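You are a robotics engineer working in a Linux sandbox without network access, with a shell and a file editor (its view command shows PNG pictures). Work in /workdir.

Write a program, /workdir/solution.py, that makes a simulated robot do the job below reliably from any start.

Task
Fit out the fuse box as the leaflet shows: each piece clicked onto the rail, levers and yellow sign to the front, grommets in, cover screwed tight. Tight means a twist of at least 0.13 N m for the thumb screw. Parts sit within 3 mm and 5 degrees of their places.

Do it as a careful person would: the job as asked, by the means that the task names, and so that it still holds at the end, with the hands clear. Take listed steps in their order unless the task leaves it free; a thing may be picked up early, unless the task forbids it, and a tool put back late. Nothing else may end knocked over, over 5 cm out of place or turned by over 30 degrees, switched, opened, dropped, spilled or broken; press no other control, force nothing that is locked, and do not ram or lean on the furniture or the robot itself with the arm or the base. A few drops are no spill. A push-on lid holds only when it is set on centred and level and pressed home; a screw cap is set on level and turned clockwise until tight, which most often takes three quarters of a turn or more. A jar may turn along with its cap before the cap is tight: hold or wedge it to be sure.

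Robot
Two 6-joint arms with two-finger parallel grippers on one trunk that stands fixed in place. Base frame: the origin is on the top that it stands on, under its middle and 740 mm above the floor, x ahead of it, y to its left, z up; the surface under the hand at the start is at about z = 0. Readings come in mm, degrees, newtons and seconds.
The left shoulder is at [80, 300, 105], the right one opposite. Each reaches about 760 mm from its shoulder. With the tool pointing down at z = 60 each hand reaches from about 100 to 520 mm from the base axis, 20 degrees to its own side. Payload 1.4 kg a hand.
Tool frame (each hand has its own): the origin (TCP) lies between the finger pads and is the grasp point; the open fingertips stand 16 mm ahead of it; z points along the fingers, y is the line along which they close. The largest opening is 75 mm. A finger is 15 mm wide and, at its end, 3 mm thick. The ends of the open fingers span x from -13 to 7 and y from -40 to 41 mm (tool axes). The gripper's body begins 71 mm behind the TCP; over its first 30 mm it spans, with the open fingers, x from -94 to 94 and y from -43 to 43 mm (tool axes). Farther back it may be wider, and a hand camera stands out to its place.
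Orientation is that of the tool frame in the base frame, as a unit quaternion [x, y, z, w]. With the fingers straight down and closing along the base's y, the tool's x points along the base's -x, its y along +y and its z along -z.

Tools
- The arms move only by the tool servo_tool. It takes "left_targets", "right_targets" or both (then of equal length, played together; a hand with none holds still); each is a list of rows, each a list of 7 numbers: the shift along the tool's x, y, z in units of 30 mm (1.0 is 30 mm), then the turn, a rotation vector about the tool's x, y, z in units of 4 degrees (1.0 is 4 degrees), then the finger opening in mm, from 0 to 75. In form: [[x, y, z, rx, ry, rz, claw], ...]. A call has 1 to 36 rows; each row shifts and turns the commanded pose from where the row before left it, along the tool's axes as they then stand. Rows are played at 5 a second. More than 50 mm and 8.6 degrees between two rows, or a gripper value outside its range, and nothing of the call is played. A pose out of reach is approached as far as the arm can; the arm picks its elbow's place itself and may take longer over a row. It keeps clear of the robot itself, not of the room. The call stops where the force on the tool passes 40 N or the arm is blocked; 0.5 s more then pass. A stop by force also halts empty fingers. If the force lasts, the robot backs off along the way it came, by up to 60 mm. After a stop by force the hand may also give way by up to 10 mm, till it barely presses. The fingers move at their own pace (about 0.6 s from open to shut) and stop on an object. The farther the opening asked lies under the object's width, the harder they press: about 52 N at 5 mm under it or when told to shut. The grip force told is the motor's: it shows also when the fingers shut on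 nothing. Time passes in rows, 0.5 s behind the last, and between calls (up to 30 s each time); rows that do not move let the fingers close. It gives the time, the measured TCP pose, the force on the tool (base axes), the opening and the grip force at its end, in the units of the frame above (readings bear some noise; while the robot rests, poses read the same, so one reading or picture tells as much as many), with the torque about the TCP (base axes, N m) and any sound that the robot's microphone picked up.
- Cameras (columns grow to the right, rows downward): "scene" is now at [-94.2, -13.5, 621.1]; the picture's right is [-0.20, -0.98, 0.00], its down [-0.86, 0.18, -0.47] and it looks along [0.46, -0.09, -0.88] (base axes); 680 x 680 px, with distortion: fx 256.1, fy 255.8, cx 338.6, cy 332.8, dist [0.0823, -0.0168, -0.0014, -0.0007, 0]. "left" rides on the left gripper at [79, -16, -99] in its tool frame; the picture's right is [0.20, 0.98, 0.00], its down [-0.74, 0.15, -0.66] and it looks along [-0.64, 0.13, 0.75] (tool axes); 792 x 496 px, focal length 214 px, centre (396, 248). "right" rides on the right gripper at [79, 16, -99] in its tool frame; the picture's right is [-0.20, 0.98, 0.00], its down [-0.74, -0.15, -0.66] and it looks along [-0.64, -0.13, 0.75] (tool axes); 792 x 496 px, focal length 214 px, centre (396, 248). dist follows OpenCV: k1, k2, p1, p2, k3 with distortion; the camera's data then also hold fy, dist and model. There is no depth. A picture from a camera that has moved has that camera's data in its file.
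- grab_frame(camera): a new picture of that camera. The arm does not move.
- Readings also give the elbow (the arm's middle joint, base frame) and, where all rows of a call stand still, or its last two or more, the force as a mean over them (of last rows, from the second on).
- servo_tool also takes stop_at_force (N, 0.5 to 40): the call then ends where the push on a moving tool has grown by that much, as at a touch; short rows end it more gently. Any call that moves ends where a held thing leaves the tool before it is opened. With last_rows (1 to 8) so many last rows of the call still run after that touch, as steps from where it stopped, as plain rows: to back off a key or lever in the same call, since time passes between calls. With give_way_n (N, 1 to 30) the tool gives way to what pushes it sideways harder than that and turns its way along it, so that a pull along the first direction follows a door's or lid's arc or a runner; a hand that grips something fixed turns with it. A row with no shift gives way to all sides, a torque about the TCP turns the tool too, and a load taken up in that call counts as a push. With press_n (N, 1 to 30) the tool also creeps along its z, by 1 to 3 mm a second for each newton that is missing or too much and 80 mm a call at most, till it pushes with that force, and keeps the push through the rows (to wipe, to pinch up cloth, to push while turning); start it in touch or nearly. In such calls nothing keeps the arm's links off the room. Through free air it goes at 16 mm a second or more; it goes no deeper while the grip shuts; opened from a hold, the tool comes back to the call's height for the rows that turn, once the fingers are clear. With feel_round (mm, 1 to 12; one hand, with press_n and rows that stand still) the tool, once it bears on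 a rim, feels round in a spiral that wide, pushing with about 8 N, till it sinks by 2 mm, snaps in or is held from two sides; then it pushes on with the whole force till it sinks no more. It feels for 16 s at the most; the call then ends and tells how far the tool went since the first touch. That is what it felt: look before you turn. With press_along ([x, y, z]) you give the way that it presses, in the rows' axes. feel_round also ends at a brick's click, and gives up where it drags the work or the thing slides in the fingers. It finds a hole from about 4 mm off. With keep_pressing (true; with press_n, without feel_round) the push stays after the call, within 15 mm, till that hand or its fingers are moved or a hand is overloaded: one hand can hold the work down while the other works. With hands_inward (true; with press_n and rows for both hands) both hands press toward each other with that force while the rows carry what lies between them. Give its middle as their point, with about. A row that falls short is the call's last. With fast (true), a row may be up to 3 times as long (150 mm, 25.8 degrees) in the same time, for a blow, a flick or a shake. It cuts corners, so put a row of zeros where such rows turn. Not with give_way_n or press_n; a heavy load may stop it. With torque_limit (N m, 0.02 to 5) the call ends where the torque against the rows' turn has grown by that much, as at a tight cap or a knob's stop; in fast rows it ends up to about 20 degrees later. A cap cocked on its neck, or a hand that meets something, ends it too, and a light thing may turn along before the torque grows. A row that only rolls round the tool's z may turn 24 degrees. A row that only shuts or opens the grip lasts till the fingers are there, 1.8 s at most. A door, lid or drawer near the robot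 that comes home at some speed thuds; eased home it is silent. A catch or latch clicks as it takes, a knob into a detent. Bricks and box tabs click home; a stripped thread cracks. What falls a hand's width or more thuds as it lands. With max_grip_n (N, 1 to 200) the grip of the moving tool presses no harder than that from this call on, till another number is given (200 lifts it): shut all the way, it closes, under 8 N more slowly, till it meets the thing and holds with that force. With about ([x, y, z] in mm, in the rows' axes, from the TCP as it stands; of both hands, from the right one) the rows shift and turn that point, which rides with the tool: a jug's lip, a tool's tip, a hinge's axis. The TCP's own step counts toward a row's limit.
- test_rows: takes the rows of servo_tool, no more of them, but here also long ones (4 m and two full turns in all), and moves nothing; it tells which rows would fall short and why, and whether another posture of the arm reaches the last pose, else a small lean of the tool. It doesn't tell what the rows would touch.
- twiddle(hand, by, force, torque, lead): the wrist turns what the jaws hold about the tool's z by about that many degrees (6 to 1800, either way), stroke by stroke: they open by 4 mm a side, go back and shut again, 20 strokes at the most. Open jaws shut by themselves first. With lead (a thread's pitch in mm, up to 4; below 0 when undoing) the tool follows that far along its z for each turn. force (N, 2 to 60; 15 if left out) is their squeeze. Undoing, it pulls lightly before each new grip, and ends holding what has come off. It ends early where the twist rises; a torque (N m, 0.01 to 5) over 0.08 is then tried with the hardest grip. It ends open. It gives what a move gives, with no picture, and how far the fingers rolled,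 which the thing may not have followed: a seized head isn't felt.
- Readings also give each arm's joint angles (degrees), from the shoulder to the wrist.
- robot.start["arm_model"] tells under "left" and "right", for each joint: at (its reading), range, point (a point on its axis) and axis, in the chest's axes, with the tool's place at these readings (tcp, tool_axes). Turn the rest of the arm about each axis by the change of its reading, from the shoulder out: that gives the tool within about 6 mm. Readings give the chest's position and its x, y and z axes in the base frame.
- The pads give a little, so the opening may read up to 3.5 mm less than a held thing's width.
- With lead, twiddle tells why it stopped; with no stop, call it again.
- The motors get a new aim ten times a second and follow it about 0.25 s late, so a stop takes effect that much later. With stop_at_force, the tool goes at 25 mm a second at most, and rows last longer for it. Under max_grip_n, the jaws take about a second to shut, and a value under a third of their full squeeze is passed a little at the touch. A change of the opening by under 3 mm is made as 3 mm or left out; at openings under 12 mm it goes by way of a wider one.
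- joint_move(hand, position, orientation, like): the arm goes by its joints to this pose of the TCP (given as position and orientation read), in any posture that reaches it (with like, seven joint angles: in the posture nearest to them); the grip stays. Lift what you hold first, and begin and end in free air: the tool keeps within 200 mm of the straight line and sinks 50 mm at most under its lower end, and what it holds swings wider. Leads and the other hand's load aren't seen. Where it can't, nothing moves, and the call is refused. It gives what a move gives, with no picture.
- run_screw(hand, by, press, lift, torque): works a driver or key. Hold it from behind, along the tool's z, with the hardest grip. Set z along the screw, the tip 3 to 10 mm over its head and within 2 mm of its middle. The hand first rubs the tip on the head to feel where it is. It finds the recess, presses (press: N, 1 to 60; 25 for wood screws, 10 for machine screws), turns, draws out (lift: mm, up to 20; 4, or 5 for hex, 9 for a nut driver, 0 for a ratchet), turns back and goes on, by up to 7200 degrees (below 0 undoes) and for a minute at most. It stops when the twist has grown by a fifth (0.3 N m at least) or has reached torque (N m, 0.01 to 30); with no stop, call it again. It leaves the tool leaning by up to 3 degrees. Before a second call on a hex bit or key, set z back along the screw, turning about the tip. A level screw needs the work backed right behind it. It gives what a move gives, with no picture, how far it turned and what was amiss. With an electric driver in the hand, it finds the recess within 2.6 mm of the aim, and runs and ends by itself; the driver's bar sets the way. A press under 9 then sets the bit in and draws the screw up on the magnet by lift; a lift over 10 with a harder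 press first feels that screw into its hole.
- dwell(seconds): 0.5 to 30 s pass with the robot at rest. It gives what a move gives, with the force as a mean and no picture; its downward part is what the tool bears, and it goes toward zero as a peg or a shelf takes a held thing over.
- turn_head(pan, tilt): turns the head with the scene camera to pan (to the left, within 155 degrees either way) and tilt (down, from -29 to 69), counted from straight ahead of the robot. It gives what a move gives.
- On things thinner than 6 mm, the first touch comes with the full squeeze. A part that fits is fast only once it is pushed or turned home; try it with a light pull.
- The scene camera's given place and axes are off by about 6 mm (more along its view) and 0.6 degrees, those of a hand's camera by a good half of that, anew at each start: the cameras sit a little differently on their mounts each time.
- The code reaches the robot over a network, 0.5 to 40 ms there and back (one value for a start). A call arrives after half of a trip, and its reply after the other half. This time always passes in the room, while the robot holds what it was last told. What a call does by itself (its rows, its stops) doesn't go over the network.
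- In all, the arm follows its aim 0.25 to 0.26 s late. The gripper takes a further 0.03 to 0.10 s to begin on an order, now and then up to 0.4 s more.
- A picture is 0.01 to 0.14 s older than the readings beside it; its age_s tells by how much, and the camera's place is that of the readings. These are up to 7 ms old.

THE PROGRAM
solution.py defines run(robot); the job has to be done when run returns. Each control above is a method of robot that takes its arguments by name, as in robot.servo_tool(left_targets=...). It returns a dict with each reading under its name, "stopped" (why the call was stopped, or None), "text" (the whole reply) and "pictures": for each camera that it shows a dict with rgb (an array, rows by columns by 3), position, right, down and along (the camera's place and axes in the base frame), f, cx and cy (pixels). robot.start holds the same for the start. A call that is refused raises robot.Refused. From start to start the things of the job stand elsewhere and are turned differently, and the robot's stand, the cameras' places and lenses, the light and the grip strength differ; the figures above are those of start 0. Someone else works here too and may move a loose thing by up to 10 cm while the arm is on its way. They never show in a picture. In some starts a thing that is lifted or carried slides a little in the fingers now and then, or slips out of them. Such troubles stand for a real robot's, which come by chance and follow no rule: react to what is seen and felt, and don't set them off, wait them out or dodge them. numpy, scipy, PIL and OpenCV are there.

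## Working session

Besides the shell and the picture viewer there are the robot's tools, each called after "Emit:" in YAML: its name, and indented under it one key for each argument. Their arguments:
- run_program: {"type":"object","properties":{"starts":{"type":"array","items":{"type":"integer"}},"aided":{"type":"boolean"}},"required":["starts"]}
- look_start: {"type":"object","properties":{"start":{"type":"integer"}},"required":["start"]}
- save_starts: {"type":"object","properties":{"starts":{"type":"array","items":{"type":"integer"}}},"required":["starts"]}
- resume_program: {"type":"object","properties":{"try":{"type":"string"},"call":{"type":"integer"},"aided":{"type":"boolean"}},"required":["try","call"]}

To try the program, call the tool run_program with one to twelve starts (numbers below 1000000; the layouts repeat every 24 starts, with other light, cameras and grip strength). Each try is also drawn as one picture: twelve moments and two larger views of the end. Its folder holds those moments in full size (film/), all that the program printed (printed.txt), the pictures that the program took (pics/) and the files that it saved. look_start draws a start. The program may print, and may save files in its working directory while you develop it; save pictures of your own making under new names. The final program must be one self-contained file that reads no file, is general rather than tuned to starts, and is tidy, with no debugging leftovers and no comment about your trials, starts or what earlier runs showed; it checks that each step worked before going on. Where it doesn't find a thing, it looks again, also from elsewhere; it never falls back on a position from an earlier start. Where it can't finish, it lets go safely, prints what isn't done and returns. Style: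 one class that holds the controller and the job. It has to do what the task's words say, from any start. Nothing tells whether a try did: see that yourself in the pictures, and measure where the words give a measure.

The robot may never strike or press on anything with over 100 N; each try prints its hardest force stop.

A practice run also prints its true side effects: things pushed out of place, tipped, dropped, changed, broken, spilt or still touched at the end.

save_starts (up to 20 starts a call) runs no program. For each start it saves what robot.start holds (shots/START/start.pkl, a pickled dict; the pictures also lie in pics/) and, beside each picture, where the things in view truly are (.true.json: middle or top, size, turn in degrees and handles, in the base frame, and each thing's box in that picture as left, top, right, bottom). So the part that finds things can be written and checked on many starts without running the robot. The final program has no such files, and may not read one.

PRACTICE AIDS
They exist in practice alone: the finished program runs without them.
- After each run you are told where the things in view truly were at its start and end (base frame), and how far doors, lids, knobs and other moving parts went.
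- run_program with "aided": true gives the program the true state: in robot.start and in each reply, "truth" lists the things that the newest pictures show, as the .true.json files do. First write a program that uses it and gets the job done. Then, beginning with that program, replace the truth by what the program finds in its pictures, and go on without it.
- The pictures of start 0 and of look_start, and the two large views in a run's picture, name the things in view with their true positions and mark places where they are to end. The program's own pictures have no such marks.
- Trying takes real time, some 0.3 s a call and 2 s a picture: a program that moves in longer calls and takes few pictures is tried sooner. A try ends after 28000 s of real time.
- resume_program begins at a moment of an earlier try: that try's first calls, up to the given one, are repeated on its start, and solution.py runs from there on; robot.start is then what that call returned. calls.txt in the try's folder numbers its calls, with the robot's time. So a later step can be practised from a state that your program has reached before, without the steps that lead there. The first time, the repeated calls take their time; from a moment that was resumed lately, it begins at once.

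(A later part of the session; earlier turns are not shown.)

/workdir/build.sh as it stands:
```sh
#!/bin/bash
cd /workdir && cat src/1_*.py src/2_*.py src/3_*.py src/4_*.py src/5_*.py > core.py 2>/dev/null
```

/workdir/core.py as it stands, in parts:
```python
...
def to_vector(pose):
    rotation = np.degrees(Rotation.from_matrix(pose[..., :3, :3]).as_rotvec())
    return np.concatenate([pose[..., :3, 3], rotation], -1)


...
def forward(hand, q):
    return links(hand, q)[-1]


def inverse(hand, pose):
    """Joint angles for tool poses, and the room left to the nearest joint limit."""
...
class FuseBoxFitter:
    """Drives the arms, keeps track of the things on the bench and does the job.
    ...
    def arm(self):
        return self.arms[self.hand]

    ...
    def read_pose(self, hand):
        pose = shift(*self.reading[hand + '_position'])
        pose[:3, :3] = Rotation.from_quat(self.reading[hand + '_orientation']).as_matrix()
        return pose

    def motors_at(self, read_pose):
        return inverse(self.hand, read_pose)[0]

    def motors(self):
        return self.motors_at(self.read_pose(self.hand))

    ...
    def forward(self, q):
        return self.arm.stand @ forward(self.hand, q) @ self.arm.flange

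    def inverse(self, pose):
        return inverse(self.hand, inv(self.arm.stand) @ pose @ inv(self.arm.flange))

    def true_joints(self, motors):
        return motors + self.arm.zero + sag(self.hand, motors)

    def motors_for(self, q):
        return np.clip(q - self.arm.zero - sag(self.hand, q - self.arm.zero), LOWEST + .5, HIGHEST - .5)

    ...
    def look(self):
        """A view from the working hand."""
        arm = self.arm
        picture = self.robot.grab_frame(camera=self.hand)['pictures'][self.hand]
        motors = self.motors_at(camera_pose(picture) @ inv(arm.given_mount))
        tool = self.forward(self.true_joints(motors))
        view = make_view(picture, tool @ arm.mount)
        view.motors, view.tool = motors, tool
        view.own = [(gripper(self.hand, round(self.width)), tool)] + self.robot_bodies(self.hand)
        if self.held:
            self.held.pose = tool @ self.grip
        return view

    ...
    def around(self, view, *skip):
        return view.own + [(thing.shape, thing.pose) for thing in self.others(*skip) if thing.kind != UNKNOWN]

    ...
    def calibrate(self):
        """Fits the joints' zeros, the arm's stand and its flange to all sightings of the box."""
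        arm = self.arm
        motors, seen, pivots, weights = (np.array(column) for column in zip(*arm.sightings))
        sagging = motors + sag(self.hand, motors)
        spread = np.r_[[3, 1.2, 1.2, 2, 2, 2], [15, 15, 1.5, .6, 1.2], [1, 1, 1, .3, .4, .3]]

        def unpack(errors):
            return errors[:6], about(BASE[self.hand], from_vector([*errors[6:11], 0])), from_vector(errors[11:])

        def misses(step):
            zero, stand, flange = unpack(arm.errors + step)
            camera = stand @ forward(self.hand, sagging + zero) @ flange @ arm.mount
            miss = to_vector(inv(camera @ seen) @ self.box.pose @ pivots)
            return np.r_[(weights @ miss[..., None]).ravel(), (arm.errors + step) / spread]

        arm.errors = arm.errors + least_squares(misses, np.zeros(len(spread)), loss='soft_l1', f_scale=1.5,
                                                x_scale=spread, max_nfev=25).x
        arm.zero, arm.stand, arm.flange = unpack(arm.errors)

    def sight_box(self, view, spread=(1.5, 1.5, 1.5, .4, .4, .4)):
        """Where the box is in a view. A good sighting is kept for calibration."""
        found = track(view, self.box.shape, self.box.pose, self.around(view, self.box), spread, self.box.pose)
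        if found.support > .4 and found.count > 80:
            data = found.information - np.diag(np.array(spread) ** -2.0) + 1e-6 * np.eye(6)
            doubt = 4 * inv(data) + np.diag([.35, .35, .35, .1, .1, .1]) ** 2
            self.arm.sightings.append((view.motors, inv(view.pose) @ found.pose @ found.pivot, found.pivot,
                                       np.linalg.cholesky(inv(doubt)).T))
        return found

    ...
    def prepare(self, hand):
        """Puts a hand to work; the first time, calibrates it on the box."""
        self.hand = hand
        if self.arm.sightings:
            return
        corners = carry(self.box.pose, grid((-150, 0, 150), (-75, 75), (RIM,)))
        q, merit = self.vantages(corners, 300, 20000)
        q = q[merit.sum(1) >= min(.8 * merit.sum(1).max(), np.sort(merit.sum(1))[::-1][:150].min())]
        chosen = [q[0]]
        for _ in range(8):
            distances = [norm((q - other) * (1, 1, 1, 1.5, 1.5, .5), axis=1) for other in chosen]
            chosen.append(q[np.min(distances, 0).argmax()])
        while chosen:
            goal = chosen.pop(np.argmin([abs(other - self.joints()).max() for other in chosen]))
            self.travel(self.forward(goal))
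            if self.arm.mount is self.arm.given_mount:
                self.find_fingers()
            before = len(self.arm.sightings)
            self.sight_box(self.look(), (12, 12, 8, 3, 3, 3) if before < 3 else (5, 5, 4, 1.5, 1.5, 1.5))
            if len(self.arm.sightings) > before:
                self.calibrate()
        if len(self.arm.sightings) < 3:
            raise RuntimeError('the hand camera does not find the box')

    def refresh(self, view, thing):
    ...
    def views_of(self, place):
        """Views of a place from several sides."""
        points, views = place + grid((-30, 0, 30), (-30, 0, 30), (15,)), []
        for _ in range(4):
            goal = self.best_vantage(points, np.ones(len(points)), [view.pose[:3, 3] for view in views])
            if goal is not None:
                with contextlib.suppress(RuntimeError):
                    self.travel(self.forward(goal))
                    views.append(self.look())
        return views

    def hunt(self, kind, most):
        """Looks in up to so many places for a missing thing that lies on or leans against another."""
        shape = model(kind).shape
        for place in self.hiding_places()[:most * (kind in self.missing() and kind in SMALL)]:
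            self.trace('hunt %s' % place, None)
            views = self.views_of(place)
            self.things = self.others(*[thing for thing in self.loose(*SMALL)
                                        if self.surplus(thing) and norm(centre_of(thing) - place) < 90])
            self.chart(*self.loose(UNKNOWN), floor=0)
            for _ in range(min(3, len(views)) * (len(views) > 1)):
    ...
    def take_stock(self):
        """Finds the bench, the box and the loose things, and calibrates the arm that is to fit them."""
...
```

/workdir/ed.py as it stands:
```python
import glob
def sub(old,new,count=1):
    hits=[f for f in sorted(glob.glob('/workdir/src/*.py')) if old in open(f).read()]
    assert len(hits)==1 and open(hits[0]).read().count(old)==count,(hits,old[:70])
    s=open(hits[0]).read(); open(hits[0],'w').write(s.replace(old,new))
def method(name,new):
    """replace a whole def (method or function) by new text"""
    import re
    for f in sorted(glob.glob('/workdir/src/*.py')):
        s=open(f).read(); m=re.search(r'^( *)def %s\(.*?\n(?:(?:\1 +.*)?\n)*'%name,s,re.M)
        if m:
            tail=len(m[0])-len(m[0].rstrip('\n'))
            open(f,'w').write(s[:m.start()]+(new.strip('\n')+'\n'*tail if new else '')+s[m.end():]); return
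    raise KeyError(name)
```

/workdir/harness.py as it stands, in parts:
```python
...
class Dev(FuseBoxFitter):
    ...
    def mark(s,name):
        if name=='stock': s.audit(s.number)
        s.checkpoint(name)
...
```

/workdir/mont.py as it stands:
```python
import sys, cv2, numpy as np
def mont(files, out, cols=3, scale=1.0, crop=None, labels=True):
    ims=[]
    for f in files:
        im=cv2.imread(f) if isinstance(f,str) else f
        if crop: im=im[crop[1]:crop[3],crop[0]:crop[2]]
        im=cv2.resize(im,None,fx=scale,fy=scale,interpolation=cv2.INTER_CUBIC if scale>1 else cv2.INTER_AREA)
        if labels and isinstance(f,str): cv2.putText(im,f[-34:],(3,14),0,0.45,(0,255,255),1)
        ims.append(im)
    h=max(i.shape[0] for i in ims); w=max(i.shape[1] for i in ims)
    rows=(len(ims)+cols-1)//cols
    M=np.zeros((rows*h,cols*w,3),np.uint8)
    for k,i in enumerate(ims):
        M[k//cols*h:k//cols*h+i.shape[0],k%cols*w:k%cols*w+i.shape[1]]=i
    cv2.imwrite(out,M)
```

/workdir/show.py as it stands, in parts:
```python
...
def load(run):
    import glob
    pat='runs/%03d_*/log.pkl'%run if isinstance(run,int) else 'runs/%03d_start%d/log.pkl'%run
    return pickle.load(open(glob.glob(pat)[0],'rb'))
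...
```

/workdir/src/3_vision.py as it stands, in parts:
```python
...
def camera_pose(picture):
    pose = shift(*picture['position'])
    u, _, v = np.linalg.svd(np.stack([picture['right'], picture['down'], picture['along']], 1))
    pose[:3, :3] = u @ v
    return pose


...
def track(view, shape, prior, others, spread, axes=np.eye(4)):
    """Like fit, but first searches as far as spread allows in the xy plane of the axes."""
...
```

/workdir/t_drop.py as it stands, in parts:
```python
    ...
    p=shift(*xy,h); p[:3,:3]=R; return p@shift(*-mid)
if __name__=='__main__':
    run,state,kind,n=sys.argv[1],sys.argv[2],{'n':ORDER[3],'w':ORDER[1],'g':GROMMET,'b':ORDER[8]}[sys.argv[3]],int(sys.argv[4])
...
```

```bash
cd /workdir && cat > replay.py <<'EOF'
"""replays the pictures of a final run: replay(run,start,upto) -> Dev fitter with logs in rp/<start>/log"""
from harness import *
def picture(p):
    d=json.load(open(p[:-4]+'.json')); d['rgb']=cv2.imread(p)[:,:,::-1].copy(); return d
class End(Exception): pass
class Fake:
    Refused=KeyError
    def __init__(s,run,start):
        s.start=pickle.load(open('/workdir/shots/%d/start.pkl'%start,'rb'))
        s.files=[p for p in sorted(glob.glob('/workdir/runs/%03d_start%d/pics/*.png'%(run,start)),key=lambda p:int(os.path.basename(p).split('_')[0])) if '/000_' not in p]
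        s.reading=dict(s.start,text='',stopped=None); s.last=10**9
    def grab_frame(s,camera):
        p=s.files.pop(0); s.name=os.path.basename(p)
        if int(s.name.split('_')[0])>s.last: raise End
        assert camera in s.name,(camera,p); print('PIC',s.name)
        return dict(s.reading,pictures={camera:picture(p)})
    def turn_head(s,**k): return s.reading
class Replay(Dev):
    def put(s,motors,hand=None):
        h=hand or s.hand; P=forward(h,motors); s.reading=s.robot.r.reading=dict(s.reading,**{h+'_position':P[:3,3].tolist(),h+'_orientation':Rotation.from_matrix(P[:3,:3]).as_quat().tolist()})
    def take_aim(s): s.arm.aim=s.motors(); s.arm.exact=True
    def play(s,path,**o):
        s.arm.aim=s.motors_for(np.asarray(path))[-1]; s.put(s.arm.aim); s.reading[s.hand+'_width']=s.arm.opening
    def travel(s,goal,pace=1): s.play([s.inverse(goal)[0]])
    def look(s):
        p=picture(s.robot.r.files[0]); s.put(s.motors_at(camera_pose(p)@inv(s.arm.given_mount))); return super().look()
def replay(run,start,last=10**9):
    d='/workdir/runs/%03d_start%d'%(run+900,start); os.makedirs(d,exist_ok=True); os.chdir(d)
    r=Fake(run,start); r.last=last; s=Replay(r); s.number=start
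    return s
if __name__=='__main__':
    s=replay(*map(int,sys.argv[1:]))
    try: s.take_stock()
    except End: pass
    print('bench',to_vector(s.bench.pose)[5],s.bench.reach,'box',to_vector(s.box.pose),'errors',s.arm.errors,'mount',to_vector(inv(s.arm.given_mount)@s.arm.mount))
    s.mark('stock')
EOF
timeout 550 python replay.py 61 314 60 2>&1 | cut -c1-200
```

```text
PIC 001_scene.png
PIC 007_scene.png
PIC 015_left.png
PIC 017_left.png
PIC 018_left.png
5 t0 #5 box 0.46 n348 [-15.8  -0.1  -3.2  -1.    1.8   0.4]
PIC 022_left.png
6 t0 #6 box 0.54 n158 [-15.4   0.6   1.2  -0.6   0.2   0.1]
PIC 026_left.png
7 t0 #7 box 0.59 n173 [ 2.7 -7.1 -3.7  1.1 -2.   1.3]
PIC 029_left.png
8 t0 #8 box 0.43 n243 [-2.1 -4.1 -3.  -1.1 -1.  -0.9]
PIC 033_left.png
9 t0 #9 box 0.60 n131 [ 9.6  3.2 -5.2  0.8  0.2 -0.3]
PIC 037_left.png
10 t0 #10 box 0.76 n530 [-3.1  2.4 -2.1  0.4 -0.2  1.3]
PIC 041_left.png
11 t0 #11 box 0.80 n274 [-4.5 -6.  -2.  -0.3  0.4  0.1]
PIC 044_left.png
12 t0 #12 box 0.80 n331 [-7.9 -6.7 -4.4  0.  -0.4  0.2]
PIC 048_left.png
13 t0 #13 box 0.66 n316 [-1.6 -0.8 -0.4 -0.3  0.1  0.2]
PIC 052_left.png
14 t0 #14 id [292.1 544. ] 389 -> red isolator | red  0.91/265/0.90/1.0 oran 0.40/119/0.77/0.8 cabl 0.47/97/0.47/0.7 cabl 0.46/88/0.62/0.6
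14 t0 #14 id [ 60.8 516.6] 276 -> purple ring trip | purp 0.84/252/0.80/1.0
14 t0 #14 id [274.5 813.1] 177 -> yellow trip switch | yell 0.97/329/0.92/1.0 cabl 0.49/108/0.47/0.6 cabl 0.49/100/0.42/0.6 cabl 0.43/105/0.49/0.5
14 t0 #14 id [345.8 635.3] 172 -> blanking piece | red  0.46/155/0.10/1.0 blan 0.91/192/0.85/1.0
14 t0 #14 id [182.8 656.7] 153 -> black shed trip | blac 0.86/241/0.93/1.0
14 t0 #14 id [ 76.2 715.2] 151 -> orange cooker trip | yell 0.53/78/0.77/1.0 oran 0.93/122/0.87/1.0 cabl 0.48/57/0.25/0.7 cabl 0.44/49/0.41/0.6 thum 0.64/72/0.37/0.1
14 t0 #14 id [325.6 774.8] 137 -> blue heater trip | blue 0.92/241/0.94/1.0 cabl 0.43/74/0.38/0.4 thum 0.51/79/0.27/0.5
14 t0 #14 id [425.4 731.5] 60 -> green lighting trip | yell 0.84/72/0.71/0.9 gree 0.92/81/0.89/1.0
14 t0 #14 id [406.7 660.3] 25 -> None | scre 0.42/12/0.34/0.0
PIC 056_left.png
15 t0 #15 see red isolator True 0.81 moved [ 2.1  0.5 -0.8 -0.3  0.1 -0.3] facing 20.1 
15 t0 #15 see blanking piece True 0.89 moved [ 1.5 -1.1  2.  -0.3 -0.5 -0.4] facing 0.0 
15 t0 #15 see black shed trip True 0.91 moved [ 0.2  1.8 -0.7 -0.2  0.5 -0.3] facing 5.7 
15 t0 #15 see orange cooker trip True 0.89 moved [ 0.2 -0.7  2.1 -0.   0.4  0.2] facing 1.2 
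15 t0 #15 id [425.  636.5] 96 -> green lighting trip | yell 0.47/116/0.68/1.0 gree 0.73/196/0.88/1.0 cabl 0.45/99/0.48/0.4 scre 0.44/50/0.41/0.9 scre 0.41/97/0.49/0.6
15 t0 #15 id [112.6 657.5] 16 -> None | yell 0.44/84/0.62/1.0
15 t0 #15 id [235.8 621.5] 13 -> None | scre 0.41/48/0.64/1.0
PIC 060_left.png
16 t0 #16 leaflet 70 
16 t0 #16 see yellow trip switch True 0.85 moved [ 1.7 -0.  -2.2 -0.  -0.1  0. ] facing 14.1 
16 t0 #16 see blanking piece True 0.83 moved [ 1.   1.  -0.9  0.  -0.1  0.5] facing 0.0 
16 t0 #16 see blue heater trip True 0.97 moved [ 1.8  2.   0.5  0.1 -0.  -0.3] facing 5.8 
16 t0 #16 see green lighting trip True 0.86 moved [-0.9  1.5 -0.3 -0.4  0.4  0.1] facing 10.4 
16 t0 #16 id [378.6 525.7] 124 -> None | 
16 t0 #16 id [381.9 479. ] 14 -> None | cabl 0.42/53/0.46/0.8
bench 89.0 [1080  100  429  708] box [281.4 326.6   0.   -0.   -0.  -90.9] errors [ -0.4   0.2   0.6  -0.7  -2.1   0.7  -3.1 -15.8   1.9   0.2  -0.7   1.4   0.3  -0.6   0.1   0.2  -0. ] mount [ 3.3 -1
  map box [281.4 326.6  35.1]
  map leaflet  err [  8.6 -24.3  -0.5] [-88.4   0.    0. ] | y-88 t0 f0.0
  map red isol err [ -0.  -23.1   0.4] [178.1  90. ] | y180 t90 f20.1
  map purple r err [ -1.8 -19.5  -0.1] [116.8  90. ] | y118 t90 f3.4
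  map yellow t err [  3.8 -21.4   0.2] [-98.8  90. ] | y-97 t90 f14.1
  map blanking err [  0.3 -22.6  -0.5] [64.5 -0.4  0.1] | y-115 t0 f0.0
  map black sh err [  1.8 -21.2   0.6] [152.1  90. ] | y154 t90 f5.7
  map orange c err [  1.4 -18.    0.7] [66.9 90. ] | y69 t90 f1.2
  map blue hea err [  2.3 -22.8   0.2] [148.9  90. ] | y150 t90 f5.8
  map green li err [ -0.8 -27.8  -0.8] [101.8  90. ] | y104 t90 f2.2
  map green li err [  0.4 -24.6  -0.6] [-132.8   90. ] | y-131 t90 f10.4
  missing {'thumb screw', 'screw holder', 'cable grommet', 'cover'} bench 89.0 [1080  100  429  708] 1
16 t0 CHECKPOINT stock call 16
```

```bash
cd /workdir && sed -i 's/    try: s.take_stock()/    try: s.work()/; s/^    s.mark(.stock.)//' replay.py && (timeout 570 python replay.py 61 314 165 > rp314.txt 2>&1; grep -v "see \(red\|yel\|ora\|pur\|blu\|bla\|gre\)" rp314.txt | sed -n '/PIC 065/,$p' | cut -c1-170 | head -150)
```

```text
PIC 065_left.png
17 t0 #17 id [384.2 471.8] 122 -> None | 
17 t0 #17 id [383.  538.7] 86 -> None | 
PIC 069_left.png
PIC 073_left.png
19 t0 #19 id [233.2 -21.6] 498 -> cover | cabl 0.48/72/0.33/0.4 thum 0.58/81/0.06/0.4 cove 0.88/457/0.89/1.0
19 t0 #19 id [ 277.3 -141.3] 304 -> cable grommet | cabl 0.99/193/0.83/0.8 cabl 0.78/177/0.78/0.8 cabl 0.41/76/0.51/0.7
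19 t0 #19 id [204.3 -82.3] 296 -> screw holder | scre 0.45/56/0.46/1.0 scre 0.76/143/0.57/1.0 scre 0.40/107/0.75/1.0
19 t0   stand 0.65/72/0.84
19 t0   stand 0.77/73/0.89
19 t0 #19 id [ 324.4 -135.4] 150 -> cable grommet | cabl 0.96/122/0.90/1.0 cabl 0.50/99/0.76/1.0 cabl 0.58/80/0.67/0.9
19 t0 #19 id [380.9 149.8] 23 -> None | 
  map box [281.4 326.6  35.1]
  map leaflet  err [  8.6 -24.3  -0.5] [-88.4   0.    0. ] | y-88 t0 f0.0
  map red isol err [  0.7 -22.2   0.1] [178.3  90. ] | y180 t90 f31.9
  map purple r err [ -0.3 -17.2   1. ] [116.7  90. ] | y118 t90 f7.6
  map yellow t err [  3.7 -23.5   0.3] [-98.7  90. ] | y-97 t90 f17.6
  map blanking err [  1.9 -23.1   0.3] [64.2  0.  -0.1] | y-115 t0 f0.0
  map black sh err [  3.2 -20.9   0.3] [152.1  90. ] | y154 t90 f8.7
  map orange c err [  3.2 -18.3   1.4] [66.8 90. ] | y69 t90 f2.9
  map blue hea err [  2.  -24.5   1. ] [149.  90.] | y150 t90 f6.0
  map green li err [  1.6 -26.5  -0.2] [102.6  90. ] | y104 t90 f4.7
  map green li err [  0.6 -26.   -0.5] [-132.6   90. ] | y-131 t90 f13.9
  map cover    err [-11.4 -24.1   0.3] [-3.6 -0.  -0.2] | y-3 t0 f4.2
  map cable gr err [-13.1 -22.1  -0.4] [62.7 -0.2 -0.3] | y-117 t0 f0.0
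  map screw holder [ 207.6 -111.3    6.9]
  map thumb sc err [-12.1 -20.9  -0.4] [-91.3  -0.1   0.8] | y-90 t0 f0.0
  map thumb sc err [-13.  -20.9  -0.5] [-91.3  -0.1   0.7] | y-90 t0 f0.0
  map cable gr err [-12.8 -22.8  -0.5] [61.5  0.1 -0.1] | y63 t0 f0.0
  missing set() bench 89.0 [1080  100  429  708] 1
19 t0 CHECKPOINT stock call 19
19 t0 plan cable grommet left cost 3.5 lean -22 w 13.5 final 0.2s
19 t0 plan cable grommet left cost 3.6 lean 22 w 13.5 final 0.1s
19 t0 plan cable grommet left cost 3.5 lean -22 w 13.5 final 0.1s
PIC 077_left.png
20 t0 #20 see cable grommet True 0.96 moved [ 0.   2.6 -1.1  0.2  0.1  0.9] facing 0.0 
20 t0 #20 see cover True 0.89 moved [ 3.3  0.4 -0.8  0.1 -0.   0.2] facing 7.8 
20 t0 #20 see screw holder True 0.79 moved [ 1.1  3.  -0.1 -0.8  0.1  1.2] facing 0.0 
20 t0 #20 see thumb screw True 0.68 moved [ 1.   3.  -0.8 -0.8  0.1 -0. ] facing 0.0 
20 t0 #20 see screw holder True 0.74 moved [ 0.1  0.4 -0.  -0.   0.   0.5] facing 0.0 
20 t0 #20 see thumb screw True 0.46 moved [ 1.4  3.6 -0.6 -0.8  0.1 -0. ] facing 0.0 
20 t0 #20 see cable grommet True 0.95 moved [ 0.5 -2.2 -0.1  0.1 -0.1  3.2] facing 0.0 
Trying again: the grasp of the cable grommet missed.
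20 t0 RECOVER cable grommet held False w 0 tool [ 270.6 -140.    25.4]
PIC 081_left.png
21 t0   truth []
PIC 085_left.png
22 t0 #22 leaflet 79 
PIC 089_left.png
23 t0 #23 see cover True 0.93 moved [-3.6  1.  -0.7  0.3  0.3 -0.1] facing 14.2 
PIC 094_left.png
PIC 098_left.png
PIC 102_left.png
PIC 106_left.png
27 t0 hunt [ 269.1 -143.3    0. ]
PIC 110_left.png
PIC 114_left.png
PIC 118_left.png
PIC 123_left.png
31 t0 agreement [266. -98.  41.] [0.68]
31 t0 agreement [267. -96.  42.] [0.68]
31 t0 agreement [267. -91.  48.] [0.69]
31 t0 agreement [267. -91.  47.] [0.68]
31 t0 agreement [ 271. -149.   12.] [0.49]
31 t0 agreement [ 271. -160.    9.] [0.0]
31 t0 agreement [ 270. -166.    3.] [0.46]
31 t0 agreement [ 271. -150.   11.] [0.47]
31 t0 agreement [ 271. -149.   12.] [0.49]
31 t0 agreement [ 271. -146.   16.] [0.0]
31 t0 agreement [ 270. -169.    1.] [0.0]
31 t0 agreement [ 271. -150.   11.] [0.47]
31 t0 hunt [ 320.3 -135.5    0. ]
PIC 127_left.png
PIC 130_left.png
PIC 134_left.png
PIC 137_left.png
35 t0 agreement [312. -83.  23.] []
35 t0 agreement [312. -83.  25.] []
35 t0 agreement [312. -83.  17.] []
35 t0 agreement [312. -83.  22.] []
35 t0 agreement [309. -84.  23.] []
35 t0 agreement [309. -84.  24.] []
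35 t0 agreement [309. -84.  17.] []
35 t0 agreement [309. -84.  21.] []
35 t0 agreement [303. -86.  27.] []
35 t0 agreement [303. -86.  28.] []
35 t0 agreement [303. -86.  20.] []
35 t0 agreement [303. -86.  25.] []
PIC 141_left.png
36 t0 #36 id [153.9 697. ] 55 -> None | blac 0.77/97/0.00/0.0
36 t0 #36 id [259.5 729.1] 47 -> None | 
36 t0 #36 id [204.7 716.2] 22 -> None | 
36 t0 #36 id [234.2 618.4] 19 -> None | 
36 t0 #36 id [114.  665.3] 14 -> None | thum 0.51/66/0.16/0.7
PIC 144_left.png
37 t0 #37 id [  5.8 413.7] 89 -> None | 
37 t0 #37 id [121.8 721. ] 57 -> None | 
37 t0 #37 id [118.1 525.1] 57 -> None | cabl 0.44/62/0.56/1.0
37 t0 #37 id [ 74.2 779.7] 44 -> None | 
37 t0 #37 id [ 38.3 443.3] 18 -> None | cabl 0.44/71/0.29/0.6
PIC 150_left.png
38 t0 #38 id [ 273.  -135.3] 140 -> None | 
PIC 155_left.png
39 t0 #39 see screw holder True 0.87 moved [ 1.1 -2.8 -0.8 -0.2 -0.2 -1.2] facing 0.0 
39 t0 #39 see thumb screw True 0.70 moved [ 1.2 -2.8 -0.5  0.   0.1  0. ] facing 0.0 
39 t0 #39 see screw holder True 0.87 moved [ 0.1 -0.1 -0.1 -0.1  0.1  0.1] facing 0.0 
39 t0 #39 see thumb screw True 0.63 moved [ 1.4 -2.6 -0.8 -0.  -0.  -0. ] facing 0.0 
39 t0 #39 see cable grommet True 0.92 moved [-3.1  5.1  0.6 -0.1 -0.1 -9.6] facing 0.0 
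39 t0 #39 id [ 247.9 -123.1] 178 -> None | cabl 0.74/115/0.19/0.9
39 t0 #39 id [ 229.8 -260.8] 55 -> blanking piece | red  0.55/151/0.42/0.3 blan 0.75/154/0.60/0.3 cabl 0.40/90/0.25/0.9 cabl 0.41/58/0.52/0.9
39 t0 #39 id [ 217.4 -273.4] 38 -> None | 
39 t0 #39 id [ 365.7 -285.8] 37 -> None | 
39 t0 #39 id [ 168.3 -333.1] 29 -> None | 
39 t0 #39 id [ 401.4 -353.5] 20 -> None | 
PIC 158_left.png
40 t0 #40 see cover False 0.08 moved [-0.  0.  0. -0.  0.  0.] facing 14.2 
40 t0 #40 see screw holder True 0.75 moved [-3.2 -1.   0.1  0.5  0.3 -0.2] facing 0.0 
40 t0 #40 see thumb screw True 0.72 moved [-2.8 -0.8  0.4  0.  -0.1  0. ] facing 0.0 
40 t0 #40 see screw holder True 0.74 moved [-0.1 -0.   0.1  0.   0.  -0. ] facing 0.0 
40 t0 #40 see thumb screw True 0.68 moved [-3.3 -1.6  0.2  0.1 -0.  -0. ] facing 0.0 
40 t0 #40 see cable grommet True 1.00 moved [ 1.4  2.8 -1.1  0.1  0.1  0.2] facing 0.0 
40 t0 #40 id [196.8  21.2] 1008 -> cover | cove 0.65/256/0.65/1.0
40 t0 #40 id [ 245.3 -129.2] 119 -> cable grommet | cabl 0.59/92/0.69/1.0 cabl 0.81/131/0.73/1.0 cabl 0.45/84/0.46/1.0
40 t0 #40 id [192.3  65.1] 83 -> None | 
40 t0 #40 id [ 355.3 -116. ] 28 -> None | 
40 t0 plan cable grommet left cost 3.6 lean -22 w 13.5 final 0.1s
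40 t0 plan cable grommet left cost 43.1 lean 90 w 34 [ 80.2 590.1   6.6] ypr[-80.5   0.   90. ] 2.5s
40 t0 plan cable grommet left cost 3.6 lean -22 w 13.5 final 0.1s
PIC 163_left.png
41 t0 #41 see cable grommet True 0.69 moved [ 2.3  1.5 -0.2  0.1 -0.1 -0.4] facing 0.0 
41 t0 #41 see screw holder True 0.63 moved [ 0.8 -0.  -0.3 -0.5 -0.2 -0. ] facing 0.0 
41 t0 #41 see thumb screw True 0.63 moved [ 1.5 -0.2 -0.7  0.1  0.1 -0. ] facing 0.0 
41 t0 #41 see screw holder True 0.63 moved [-0.  -0.1 -0.2 -0.  -0.   0. ] facing 0.0 
41 t0 #41 see thumb screw True 0.69 moved [ 0.9  0.5 -0.7 -0.   0.2  0. ] facing 0.0 
41 t0 #41 see cable grommet True 0.61 moved [-1.4  0.6  0.3 -0.   0.4  0.1] facing 0.0 
Trying again: the grasp of the cable grommet missed.
41 t0 RECOVER cable grommet held False w 0 tool [ 311.4 -138.    26.4]
bench 89.0 [1080  100  429  708] box [281.4 326.6   0.   -0.   -0.  -90.9] errors [ -0.4   0.2   0.6  -0.7  -2.1   0.7  -3.1 -15.8   1.9   0.2  -0.7   1.4   0.3  -0.6   0
```

```bash
cd /workdir && python -c "
from mont import mont
f='runs/061_start314/pics/%03d_left.png'
mont([f%k for k in (150,155,158,163,168,172,177,181,184,188,193,198,201,206,211,215)],'v/a.png',4,.8,(130,0,660,330))"
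```

```text
(no output)
```

View /workdir/v/a.png

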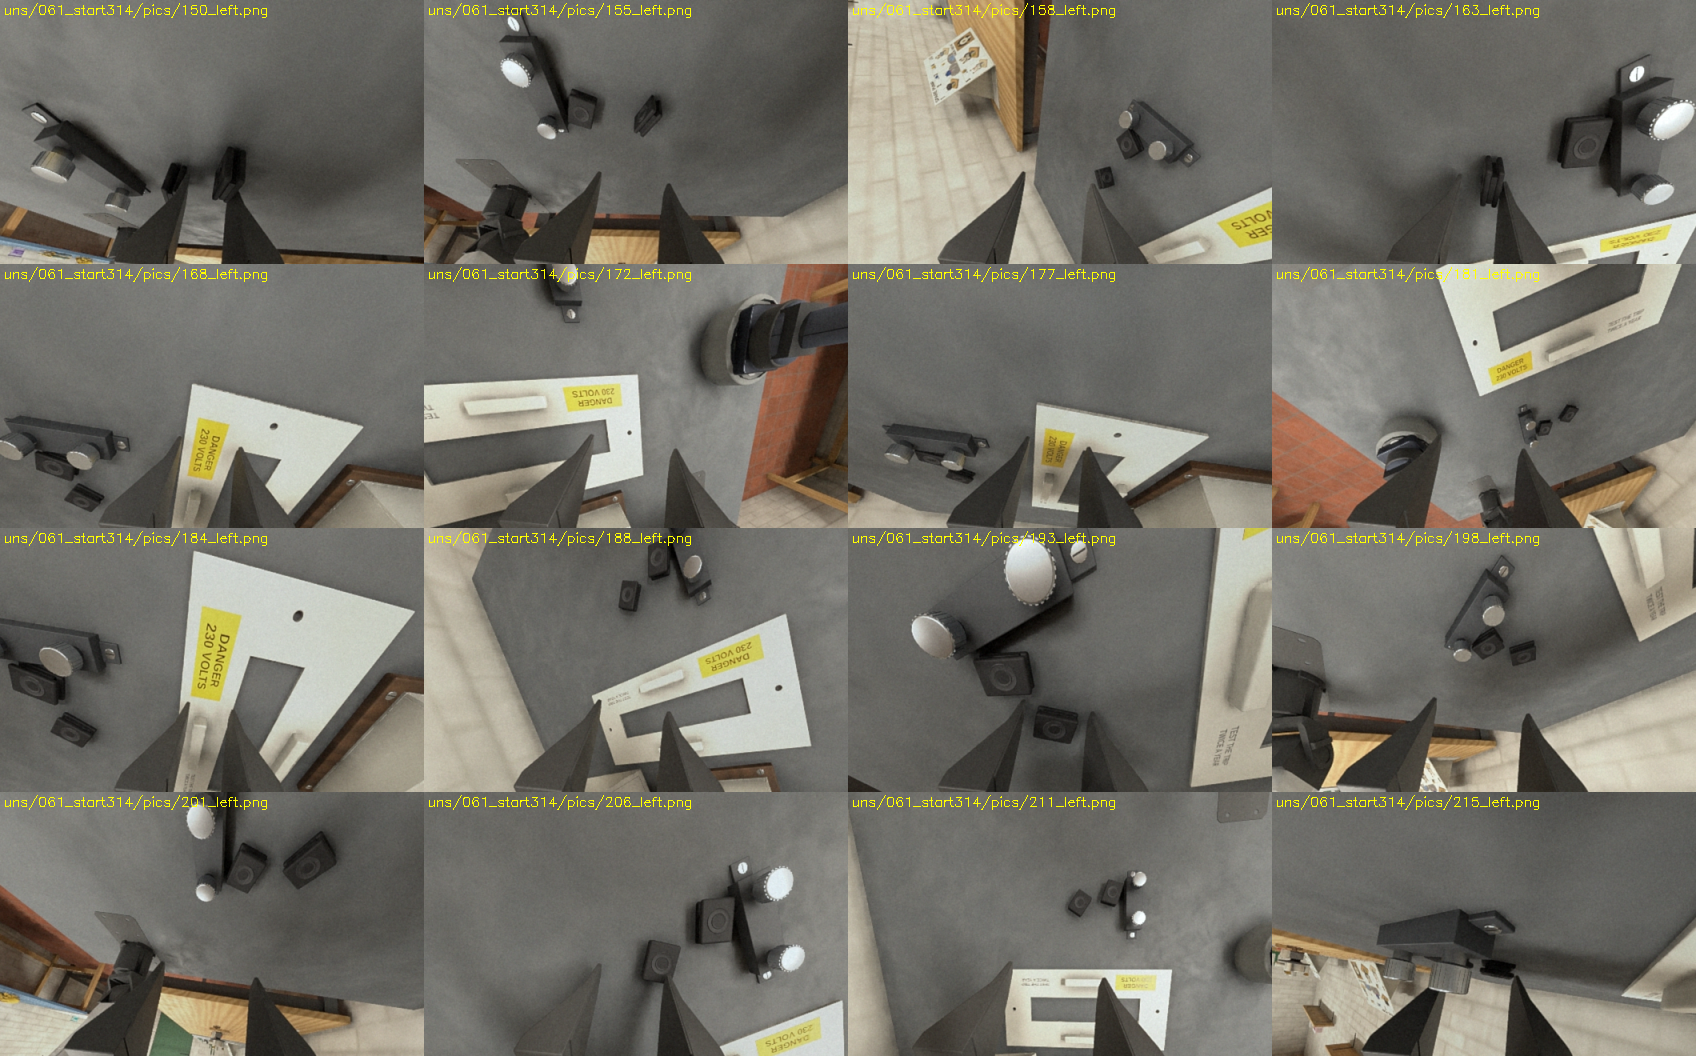

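```bash
cd /workdir && python -c "
import pickle,glob,numpy as np
for f in sorted(glob.glob('shots/*/start.pkl'),key=lambda f:int(f.split('/')[1])):
    s=pickle.load(open(f,'rb')); n=int(f.split('/')[1])
    if 'head pan, tilt' not in s or n%24==2: print(n,n%24,'head pan, tilt' in s,np.round(s['pictures']['scene']['position']),round(s['pictures']['scene']['f']))
print(len(glob.glob('shots/*/start.pkl')))"; for f in runs/060*/log.txt runs/055*/log.txt; do echo $f $(grep " box " $f | head -9 | awk '{print $5}'); done; sed -n 120,200p src/3_vision.py
```

```text
2 2 True [-97.  44. 631.] 267
74 2 False [-260. 1112. 1221.] 822
122 2 True [-100.   41.  626.] 266
146 2 True [-94.  43. 634.] 295
170 2 True [-98.  41. 628.] 329
194 2 True [-99.  41. 628.] 338
218 2 True [-96.  45. 634.] 247
242 2 True [-99.  39. 626.] 283
266 2 True [-100.   40.  626.] 270
290 2 True [-93.  45. 637.] 272
314 2 False [-238. 1135. 1227.] 852
66
runs/060_start84/log.txt 0.85 0.94 0.90 0.79 0.83 0.81 0.82 0.75 0.77
runs/060_start85/log.txt 0.72 0.71 0.81 0.80 0.82 0.79 0.80 0.77 0.81
runs/060_start86/log.txt 0.76 0.73 0.85 0.61 0.78 0.76 0.76 0.69 0.74
runs/060_start87/log.txt 0.38 0.15 0.27 0.82 0.84 0.81 0.84 0.83 0.86
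runs/060_start88/log.txt 0.78 0.79 0.77 0.69 0.70 0.76 0.72 0.69 0.66
runs/060_start89/log.txt 0.15 0.41 0.71 0.94 0.88 0.78 0.89 0.86 0.76
runs/060_start90/log.txt 0.74 0.84 0.87 0.83 0.81 0.77 0.74 0.75 0.78
runs/060_start91/log.txt 0.86 0.87 0.70 0.78 0.86 0.83 0.79 0.80 0.86
runs/060_start92/log.txt 0.29 0.42 0.78 0.68 0.68 0.67 0.76 0.70 0.60
runs/060_start93/log.txt 0.83 0.85 0.86 0.73 0.76 0.77 0.69 0.83 0.72
runs/060_start94/log.txt 0.80 0.79 0.82 0.69 0.70 0.77 0.65 0.84 0.78
runs/060_start95/log.txt 0.80 0.86 0.87 0.84 0.81 0.75 0.80 0.71 0.77
runs/055_start72/log.txt 0.34 0.86 0.81 0.73 0.69 0.80 0.84 0.79 0.88
runs/055_start73/log.txt 0.69 0.82 0.67 0.74 0.77 0.68 0.78 0.71 0.61
runs/055_start74/log.txt
runs/055_start75/log.txt 0.79 0.84 0.83 0.78 0.78 0.67 0.78 0.87 0.86
runs/055_start76/log.txt 0.76 0.81 0.83 0.65 0.83 0.63 0.68 0.74 0.78
runs/055_start77/log.txt 0.41 0.76 0.77 0.80 0.83 0.85 0.81 0.82 0.82
runs/055_start78/log.txt 0.73 0.87 0.87 0.78 0.77 0.82 0.70 0.88 0.80
runs/055_start79/log.txt 0.89 0.72 0.75 0.85 0.75 0.78 0.78 0.80 0.88
runs/055_start80/log.txt 0.95 0.65 0.84 0.79 0.69 0.78 0.90 0.78 0.76
runs/055_start81/log.txt 0.83 0.70 0.85 0.72 0.72 0.81 0.79 0.82 0.77
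runs/055_start82/log.txt 0.34 0.89 0.92 0.80 0.77 0.73 0.82 0.84 0.71
runs/055_start83/log.txt 0.88 0.86 0.89 0.88 0.80 0.79 0.84 0.67 0.89
    clear = np.where(merit[best] > 0, np.clip((here[best] - .025) / .08, 0, 1), 0)
    return np.where(clear > 0, offset, 0), clear


def slopes(view, blur):
    """Gradients of the picture's log colours, scaled to the height of a step."""
    if blur not in view.slopes:
        smooth = cv2.GaussianBlur(np.log(view.image + .06), (0, 0), blur)
        view.slopes[blur] = [cv2.Sobel(smooth, -1, *way) * np.hypot(blur, 1) * .31 for way in ((1, 0), (0, 1))]
    return view.slopes[blur]


def sweep(view, shape, pose, others, axes, reach, coarse=2.0):
    """The shift within the xy plane of axes that lays the outline best on the picture's edges."""
    distance = max((carry(pose, shape.middle) - view.pose[:3, 3]) @ view.pose[:3, 2], 60)
    scale = view.focal[0] / distance
    step = max(coarse / scale, reach / 14)
    edges = outline(view, shape, pose, others, max(1, len(shape.points) // 330))
    if len(edges.points) < 8:
        return 0.0, pose
    span = np.arange(-(reach // step), reach // step + .5) * step
    offsets = grid(span, span) @ axes[:3, :2].T
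    pixels = project(view, carry(pose, edges.points).astype('f4') + offsets[:, None].astype('f4'))
    by_x, by_y = ((sample(slope, pixels) * unit(edges.contrast).astype('f4')).sum(2) / 1.73
                  for slope in slopes(view, min((1, 1.5, 2.2, 3.2, 4.5), key=lambda b: abs(b - .55 * step * scale))))
    nx, ny = edges.normals.T.astype('f4')
    rise = by_x * nx + by_y * ny
    match = np.clip((np.where(edges.shiny, abs(rise), rise) - .5 * abs(by_y * nx - by_x * ny)) / .3, -.3, 1)
    merit = match.sum(1) / (len(nx) + 6) * (1 - .1 * (offsets ** 2).sum(1) / max(reach, 1) ** 2)
    return merit.max(), shift(*offsets[merit.argmax()]) @ pose


def fit(view, shape, prior, others, spread, axes=np.eye(4), start=None, reaches=(5, 3, 2, 2)):
    """The pose that lays a shape's edges on the picture's.

    spread tells how far it may be from the prior, along and about the given axes. The
    result's support is the share of the edges that were found where they should be.
    """
    pivot = shift(*shape.middle)
    pivot[:3, :3] = prior[:3, :3].T @ axes[:3, :3]
    back, belief = inv(pivot), np.diag(np.asarray(spread, float) ** -2)
    pose = prior if start is None else start
    for reach in reaches:
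        edges = outline(view, shape, pose, others)
        if len(edges.points) < 8:
            return Record(pose=pose, support=0.0, count=0, information=belief, pivot=pivot)
        offset, clear = probe(view, edges, reach)
        goal = (edges.pixels * edges.normals).sum(1) + offset
        for _ in range(3):
            nudged = pose @ pivot @ from_vector(np.eye(7, 6, -1) * .02) @ back
            places = (project(view, carry(nudged, edges.points)) * edges.normals).sum(2)
            slope, miss = (places[1:] - places[0]) / .02, goal - places[0]
            weighted = slope * clear / (1 + (4 * miss / reach) ** 2) ** 2 / (reach / 2) ** 2
            information = weighted @ slope.T + belief
            pull = weighted @ miss - belief @ to_vector(back @ inv(prior) @ pose @ pivot)
            pose = pose @ pivot @ from_vector(np.linalg.solve(information, pull)) @ back
    found = clear * (abs(miss) < .8)
    return Record(pose=pose, support=found.mean(), count=found.sum(), information=information, pivot=pivot)


def track(view, shape, prior, others, spread, axes=np.eye(4)):
    """Like fit, but first searches as far as spread allows in the xy plane of the axes."""
    middle, frame = carry(prior, shape.middle), axes.copy()
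    frame[:3, 3] = middle
    step = np.degrees(4 / shape.radius)
    count = min(int(2 * spread[5] / step), 6)
    swept = sorted((sweep(view, shape, frame @ turn(Z, k * step) @ inv(frame) @ prior, others, axes,
                           2 * max(spread[:2])) for k in range(-count, count + 1)), key=lambda result: -result[0])
    starts = [prior] + [pose for _, pose in swept[:2]]
    if abs(unit(middle - view.pose[:3, 3]) @ axes[:3, Z]) < .75:
        starts.append(sweep(view, shape, prior, others, view.pose, 2 * max(spread[:2]))[1])
    return max((fit(view, shape, prior, others, spread, axes, start) for start in starts),
               key=lambda result: result.count * result.support)


def patch(view, shape, pose, border=0):
    """Pixels that cover a shape in the picture."""
    corners = project(view, carry(pose, shape.corners))
    low, high = np.clip([corners.min(0) - border, corners.max(0) + border], 0, view.size - 1)
    step = max(1.0, (high - low).max() / 110)
    return grid(np.arange(low[0], high[0] + .1, step), np.arange(low[1], high[1] + .1, step))
```

Emit:
save_starts:
  starts: [312,313,315,317,318,322]

```text
shots/312: start.pkl, pics/000_scene.true.json, pics/000_right.true.json, pics/000_left.true.json
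shots/313: start.pkl, pics/000_scene.true.json, pics/000_right.true.json, pics/000_left.true.json
shots/315: start.pkl, pics/000_scene.true.json, pics/000_right.true.json, pics/000_left.true.json
shots/317: start.pkl, pics/000_scene.true.json, pics/000_right.true.json, pics/000_left.true.json
shots/318: start.pkl, pics/000_scene.true.json, pics/000_right.true.json, pics/000_left.true.json
shots/322: start.pkl, pics/000_scene.true.json, pics/000_right.true.json, pics/000_left.true.json
```

```bash
cd /workdir && cp -r src src_bak7 && cat > e2.py <<'EOF'
from ed import *
method('sight_box','''
    def sight_box(self, view, spread=(1.5, 1.5, 1.5, .4, .4, .4), enough=.4):
        """Where the box is in a view, which may be older than the calibration. A good sighting is kept."""
        camera = self.forward(self.true_joints(view.motors)) @ self.arm.mount
        prior = view.pose @ inv(camera) @ self.box.pose
        found = track(view, self.box.shape, prior, self.around(view, self.box), spread, prior)
        if found.support > enough and found.count > 80:
            data = found.information - np.diag(np.array(spread) ** -2.0) + 1e-6 * np.eye(6)
            doubt = 4 * inv(data) + np.diag([.35, .35, .35, .1, .1, .1]) ** 2
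            self.arm.sightings.append((view.motors, inv(view.pose) @ found.pose @ found.pivot, found.pivot,
                                       np.linalg.cholesky(inv(doubt)).T))
        return found
''')
sub('''        chosen = [q[0]]
''','''        chosen, views = [q[0]], []
''')
sub('''            before = len(self.arm.sightings)
            self.sight_box(self.look(), (12, 12, 8, 3, 3, 3) if before < 3 else (5, 5, 4, 1.5, 1.5, 1.5))
            if len(self.arm.sightings) > before:
                self.calibrate()
        if len(self.arm.sightings) < 3:
            raise RuntimeError('the hand camera does not find the box')
''','''            views.append(self.look())
            size = (22, 12, 12, 6)[min(len(self.arm.sightings), 3)]
            self.sight_box(views[-1], np.minimum(size * np.array([1, 1, .7, .25, .25, .25]), (22, 22, 8, 3, 3, 3)), .62)
            self.calibrate()
        for size in (2, 1):
            self.arm.sightings = []
            for view in views:
                self.sight_box(view, size * np.array([4, 4, 3, 1, 1, 1]), .5)
            self.calibrate()
        if len(self.arm.sightings) < 3:
            raise RuntimeError('the hand camera does not find the box')
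''')
sub('''        arm = self.arm
        motors, seen, pivots''','''        arm = self.arm
        if not arm.sightings:
            return
        motors, seen, pivots''')
sub("[15, 15, 1.5, .6, 1.2]","[25, 25, 1.5, .6, 1.2]")
EOF
python e2.py && ./build.sh && cat > t_prep.py <<'EOF'
from replay import *
import io,contextlib
for start in map(int,sys.argv[1:]):
    s=replay(61,start); sup=[]
    def sb(view,*a):
        f=FuseBoxFitter.sight_box(s,view,*a); sup.append('%.2f'%f.support); return f
    s.sight_box=sb
    def stop(*a): raise End
    s.survey=stop; t=time.time()
    with contextlib.redirect_stdout(io.StringIO()):
        try: s.take_stock()
        except End: pass
    print(start,'%.0fs'%(time.time()-t),'box',to_vector(s.box.pose)[[0,1,5]],'errors',s.arm.errors,'mount',to_vector(inv(s.arm.given_mount)@s.arm.mount)[:3])
    for k in range(0,len(sup),9): print('    ',' '.join(sup[k:k+9]),flush=True)
EOF
(python t_prep.py 314 312 313 315 > a.txt 2>&1 &  python t_prep.py 316 317 318 322 > b.txt 2>&1; wait); cat a.txt b.txt | cut -c1-230
```

```text
314 34s box [281.4 326.6 -90.9] errors [ -0.3   0.2   0.4  -0.4  -2.1   0.7  -2.6 -16.3   1.2   0.2  -0.9   1.1  -0.4   0.1   0.2   0.3   0. ] mount [ 3.3 -1.4 -0. ]
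     0.75 0.67 0.66 0.71 0.75 0.76 0.80 0.79 0.66
     0.75 0.70 0.66 0.71 0.75 0.76 0.80 0.79 0.66
     0.75 0.65 0.67 0.71 0.75 0.76 0.80 0.79 0.65
312 41s box [ 365.8 -180.2  -44.4] errors [ -0.3   0.4   0.9  -1.1   2.9  -1.2 -10.3  -0.9   1.2  -0.3  -1.5  -0.6   0.9  -1.   -0.5  -0.1  -0. ] mount [ 2.  -1.5  2. ]
     0.71 0.85 0.80 0.90 0.69 0.80 0.78 0.88 0.81
     0.71 0.85 0.78 0.90 0.69 0.80 0.78 0.88 0.81
     0.71 0.85 0.78 0.90 0.69 0.80 0.78 0.88 0.81
313 42s box [286.  352.3 -90.1] errors [ 0.2 -0.5 -0.  -0.4 -1.4  1.9 -1.8  5.7 -0.6  0.3 -0.3 -0.9  0.4  0.3 -0.1 -0.1 -0.1] mount [-0.7  1.5  2.6]
     0.78 0.86 0.76 0.68 0.86 0.65 0.80 0.84 0.75
     0.78 0.86 0.76 0.68 0.86 0.65 0.80 0.84 0.75
     0.78 0.86 0.76 0.68 0.86 0.65 0.80 0.84 0.75
315 38s box [288.2 353.9 -90. ] errors [ 0.   0.6  0.4 -0.8  0.1 -0.1  2.8  3.4  0.4  0.1 -1.4 -1.3  0.3  0.   0.1  0.2 -0. ] mount [-0.4 -3.2  1.5]
     0.78 0.88 0.85 0.87 0.75 0.74 0.82 0.65 0.87
     0.76 0.89 0.85 0.87 0.75 0.74 0.82 0.65 0.87
     0.78 0.88 0.85 0.87 0.75 0.74 0.82 0.65 0.87
316 42s box [288.4 350.3 -89.9] errors [-0.2 -0.4  0.5 -3.1  1.3  2.1 -5.7  0.3  2.4 -0.4 -0.6  0.8 -1.4  0.6  0.   0.1  0. ] mount [ 1.3 -7.  -0.2]
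     0.81 0.88 0.84 0.81 0.78 0.93 0.80 0.64 0.78
     0.80 0.88 0.84 0.81 0.78 0.93 0.80 0.64 0.78
     0.80 0.88 0.84 0.81 0.78 0.93 0.80 0.64 0.78
317 39s box [ 273.7 -351.8  -90.3] errors [  0.3  -0.    0.7  -1.4  -1.9   1.6 -14.2   3.3   2.7   0.   -0.8  -1.2   0.2   0.9   0.    0.3  -0. ] mount [-1.3 -0.8 -1. ]
     0.86 0.86 0.85 0.76 0.74 0.78 0.78 0.82 0.87
     0.86 0.86 0.85 0.76 0.74 0.78 0.78 0.82 0.88
     0.86 0.86 0.85 0.76 0.74 0.78 0.78 0.82 0.87
318 41s box [282.6 344.7 -89.8] errors [-0.3  0.1  0.6  1.7  1.3 -1.6  7.9 -7.2 -1.4  0.  -1.1 -0.6 -0.8  0.3 -0.1  0.1  0.1] mount [ 3.2 -3.8  8.1]
     0.71 0.66 0.81 0.70 0.76 0.68 0.78 0.64 0.79
     0.71 0.65 0.81 0.70 0.76 0.67 0.78 0.64 0.79
     0.71 0.64 0.81 0.70 0.76 0.66 0.78 0.64 0.79
322 37s box [243.7 300.1 -89.9] errors [-0.3 -0.1  0.2 -4.7  0.8  0.7 -9.1 -2.   1.6 -0.3 -0.7 -0.5  1.1  0.7 -0.1  0.  -0.1] mount [-2.  -1.3 -2.8]
     0.90 0.54 0.71 0.66 0.81 0.69 0.78 0.67 0.88
     0.90 0.60 0.71 0.66 0.81 0.69 0.77 0.67 0.88
     0.93 0.59 0.71 0.66 0.81 0.69 0.78 0.67 0.88
```

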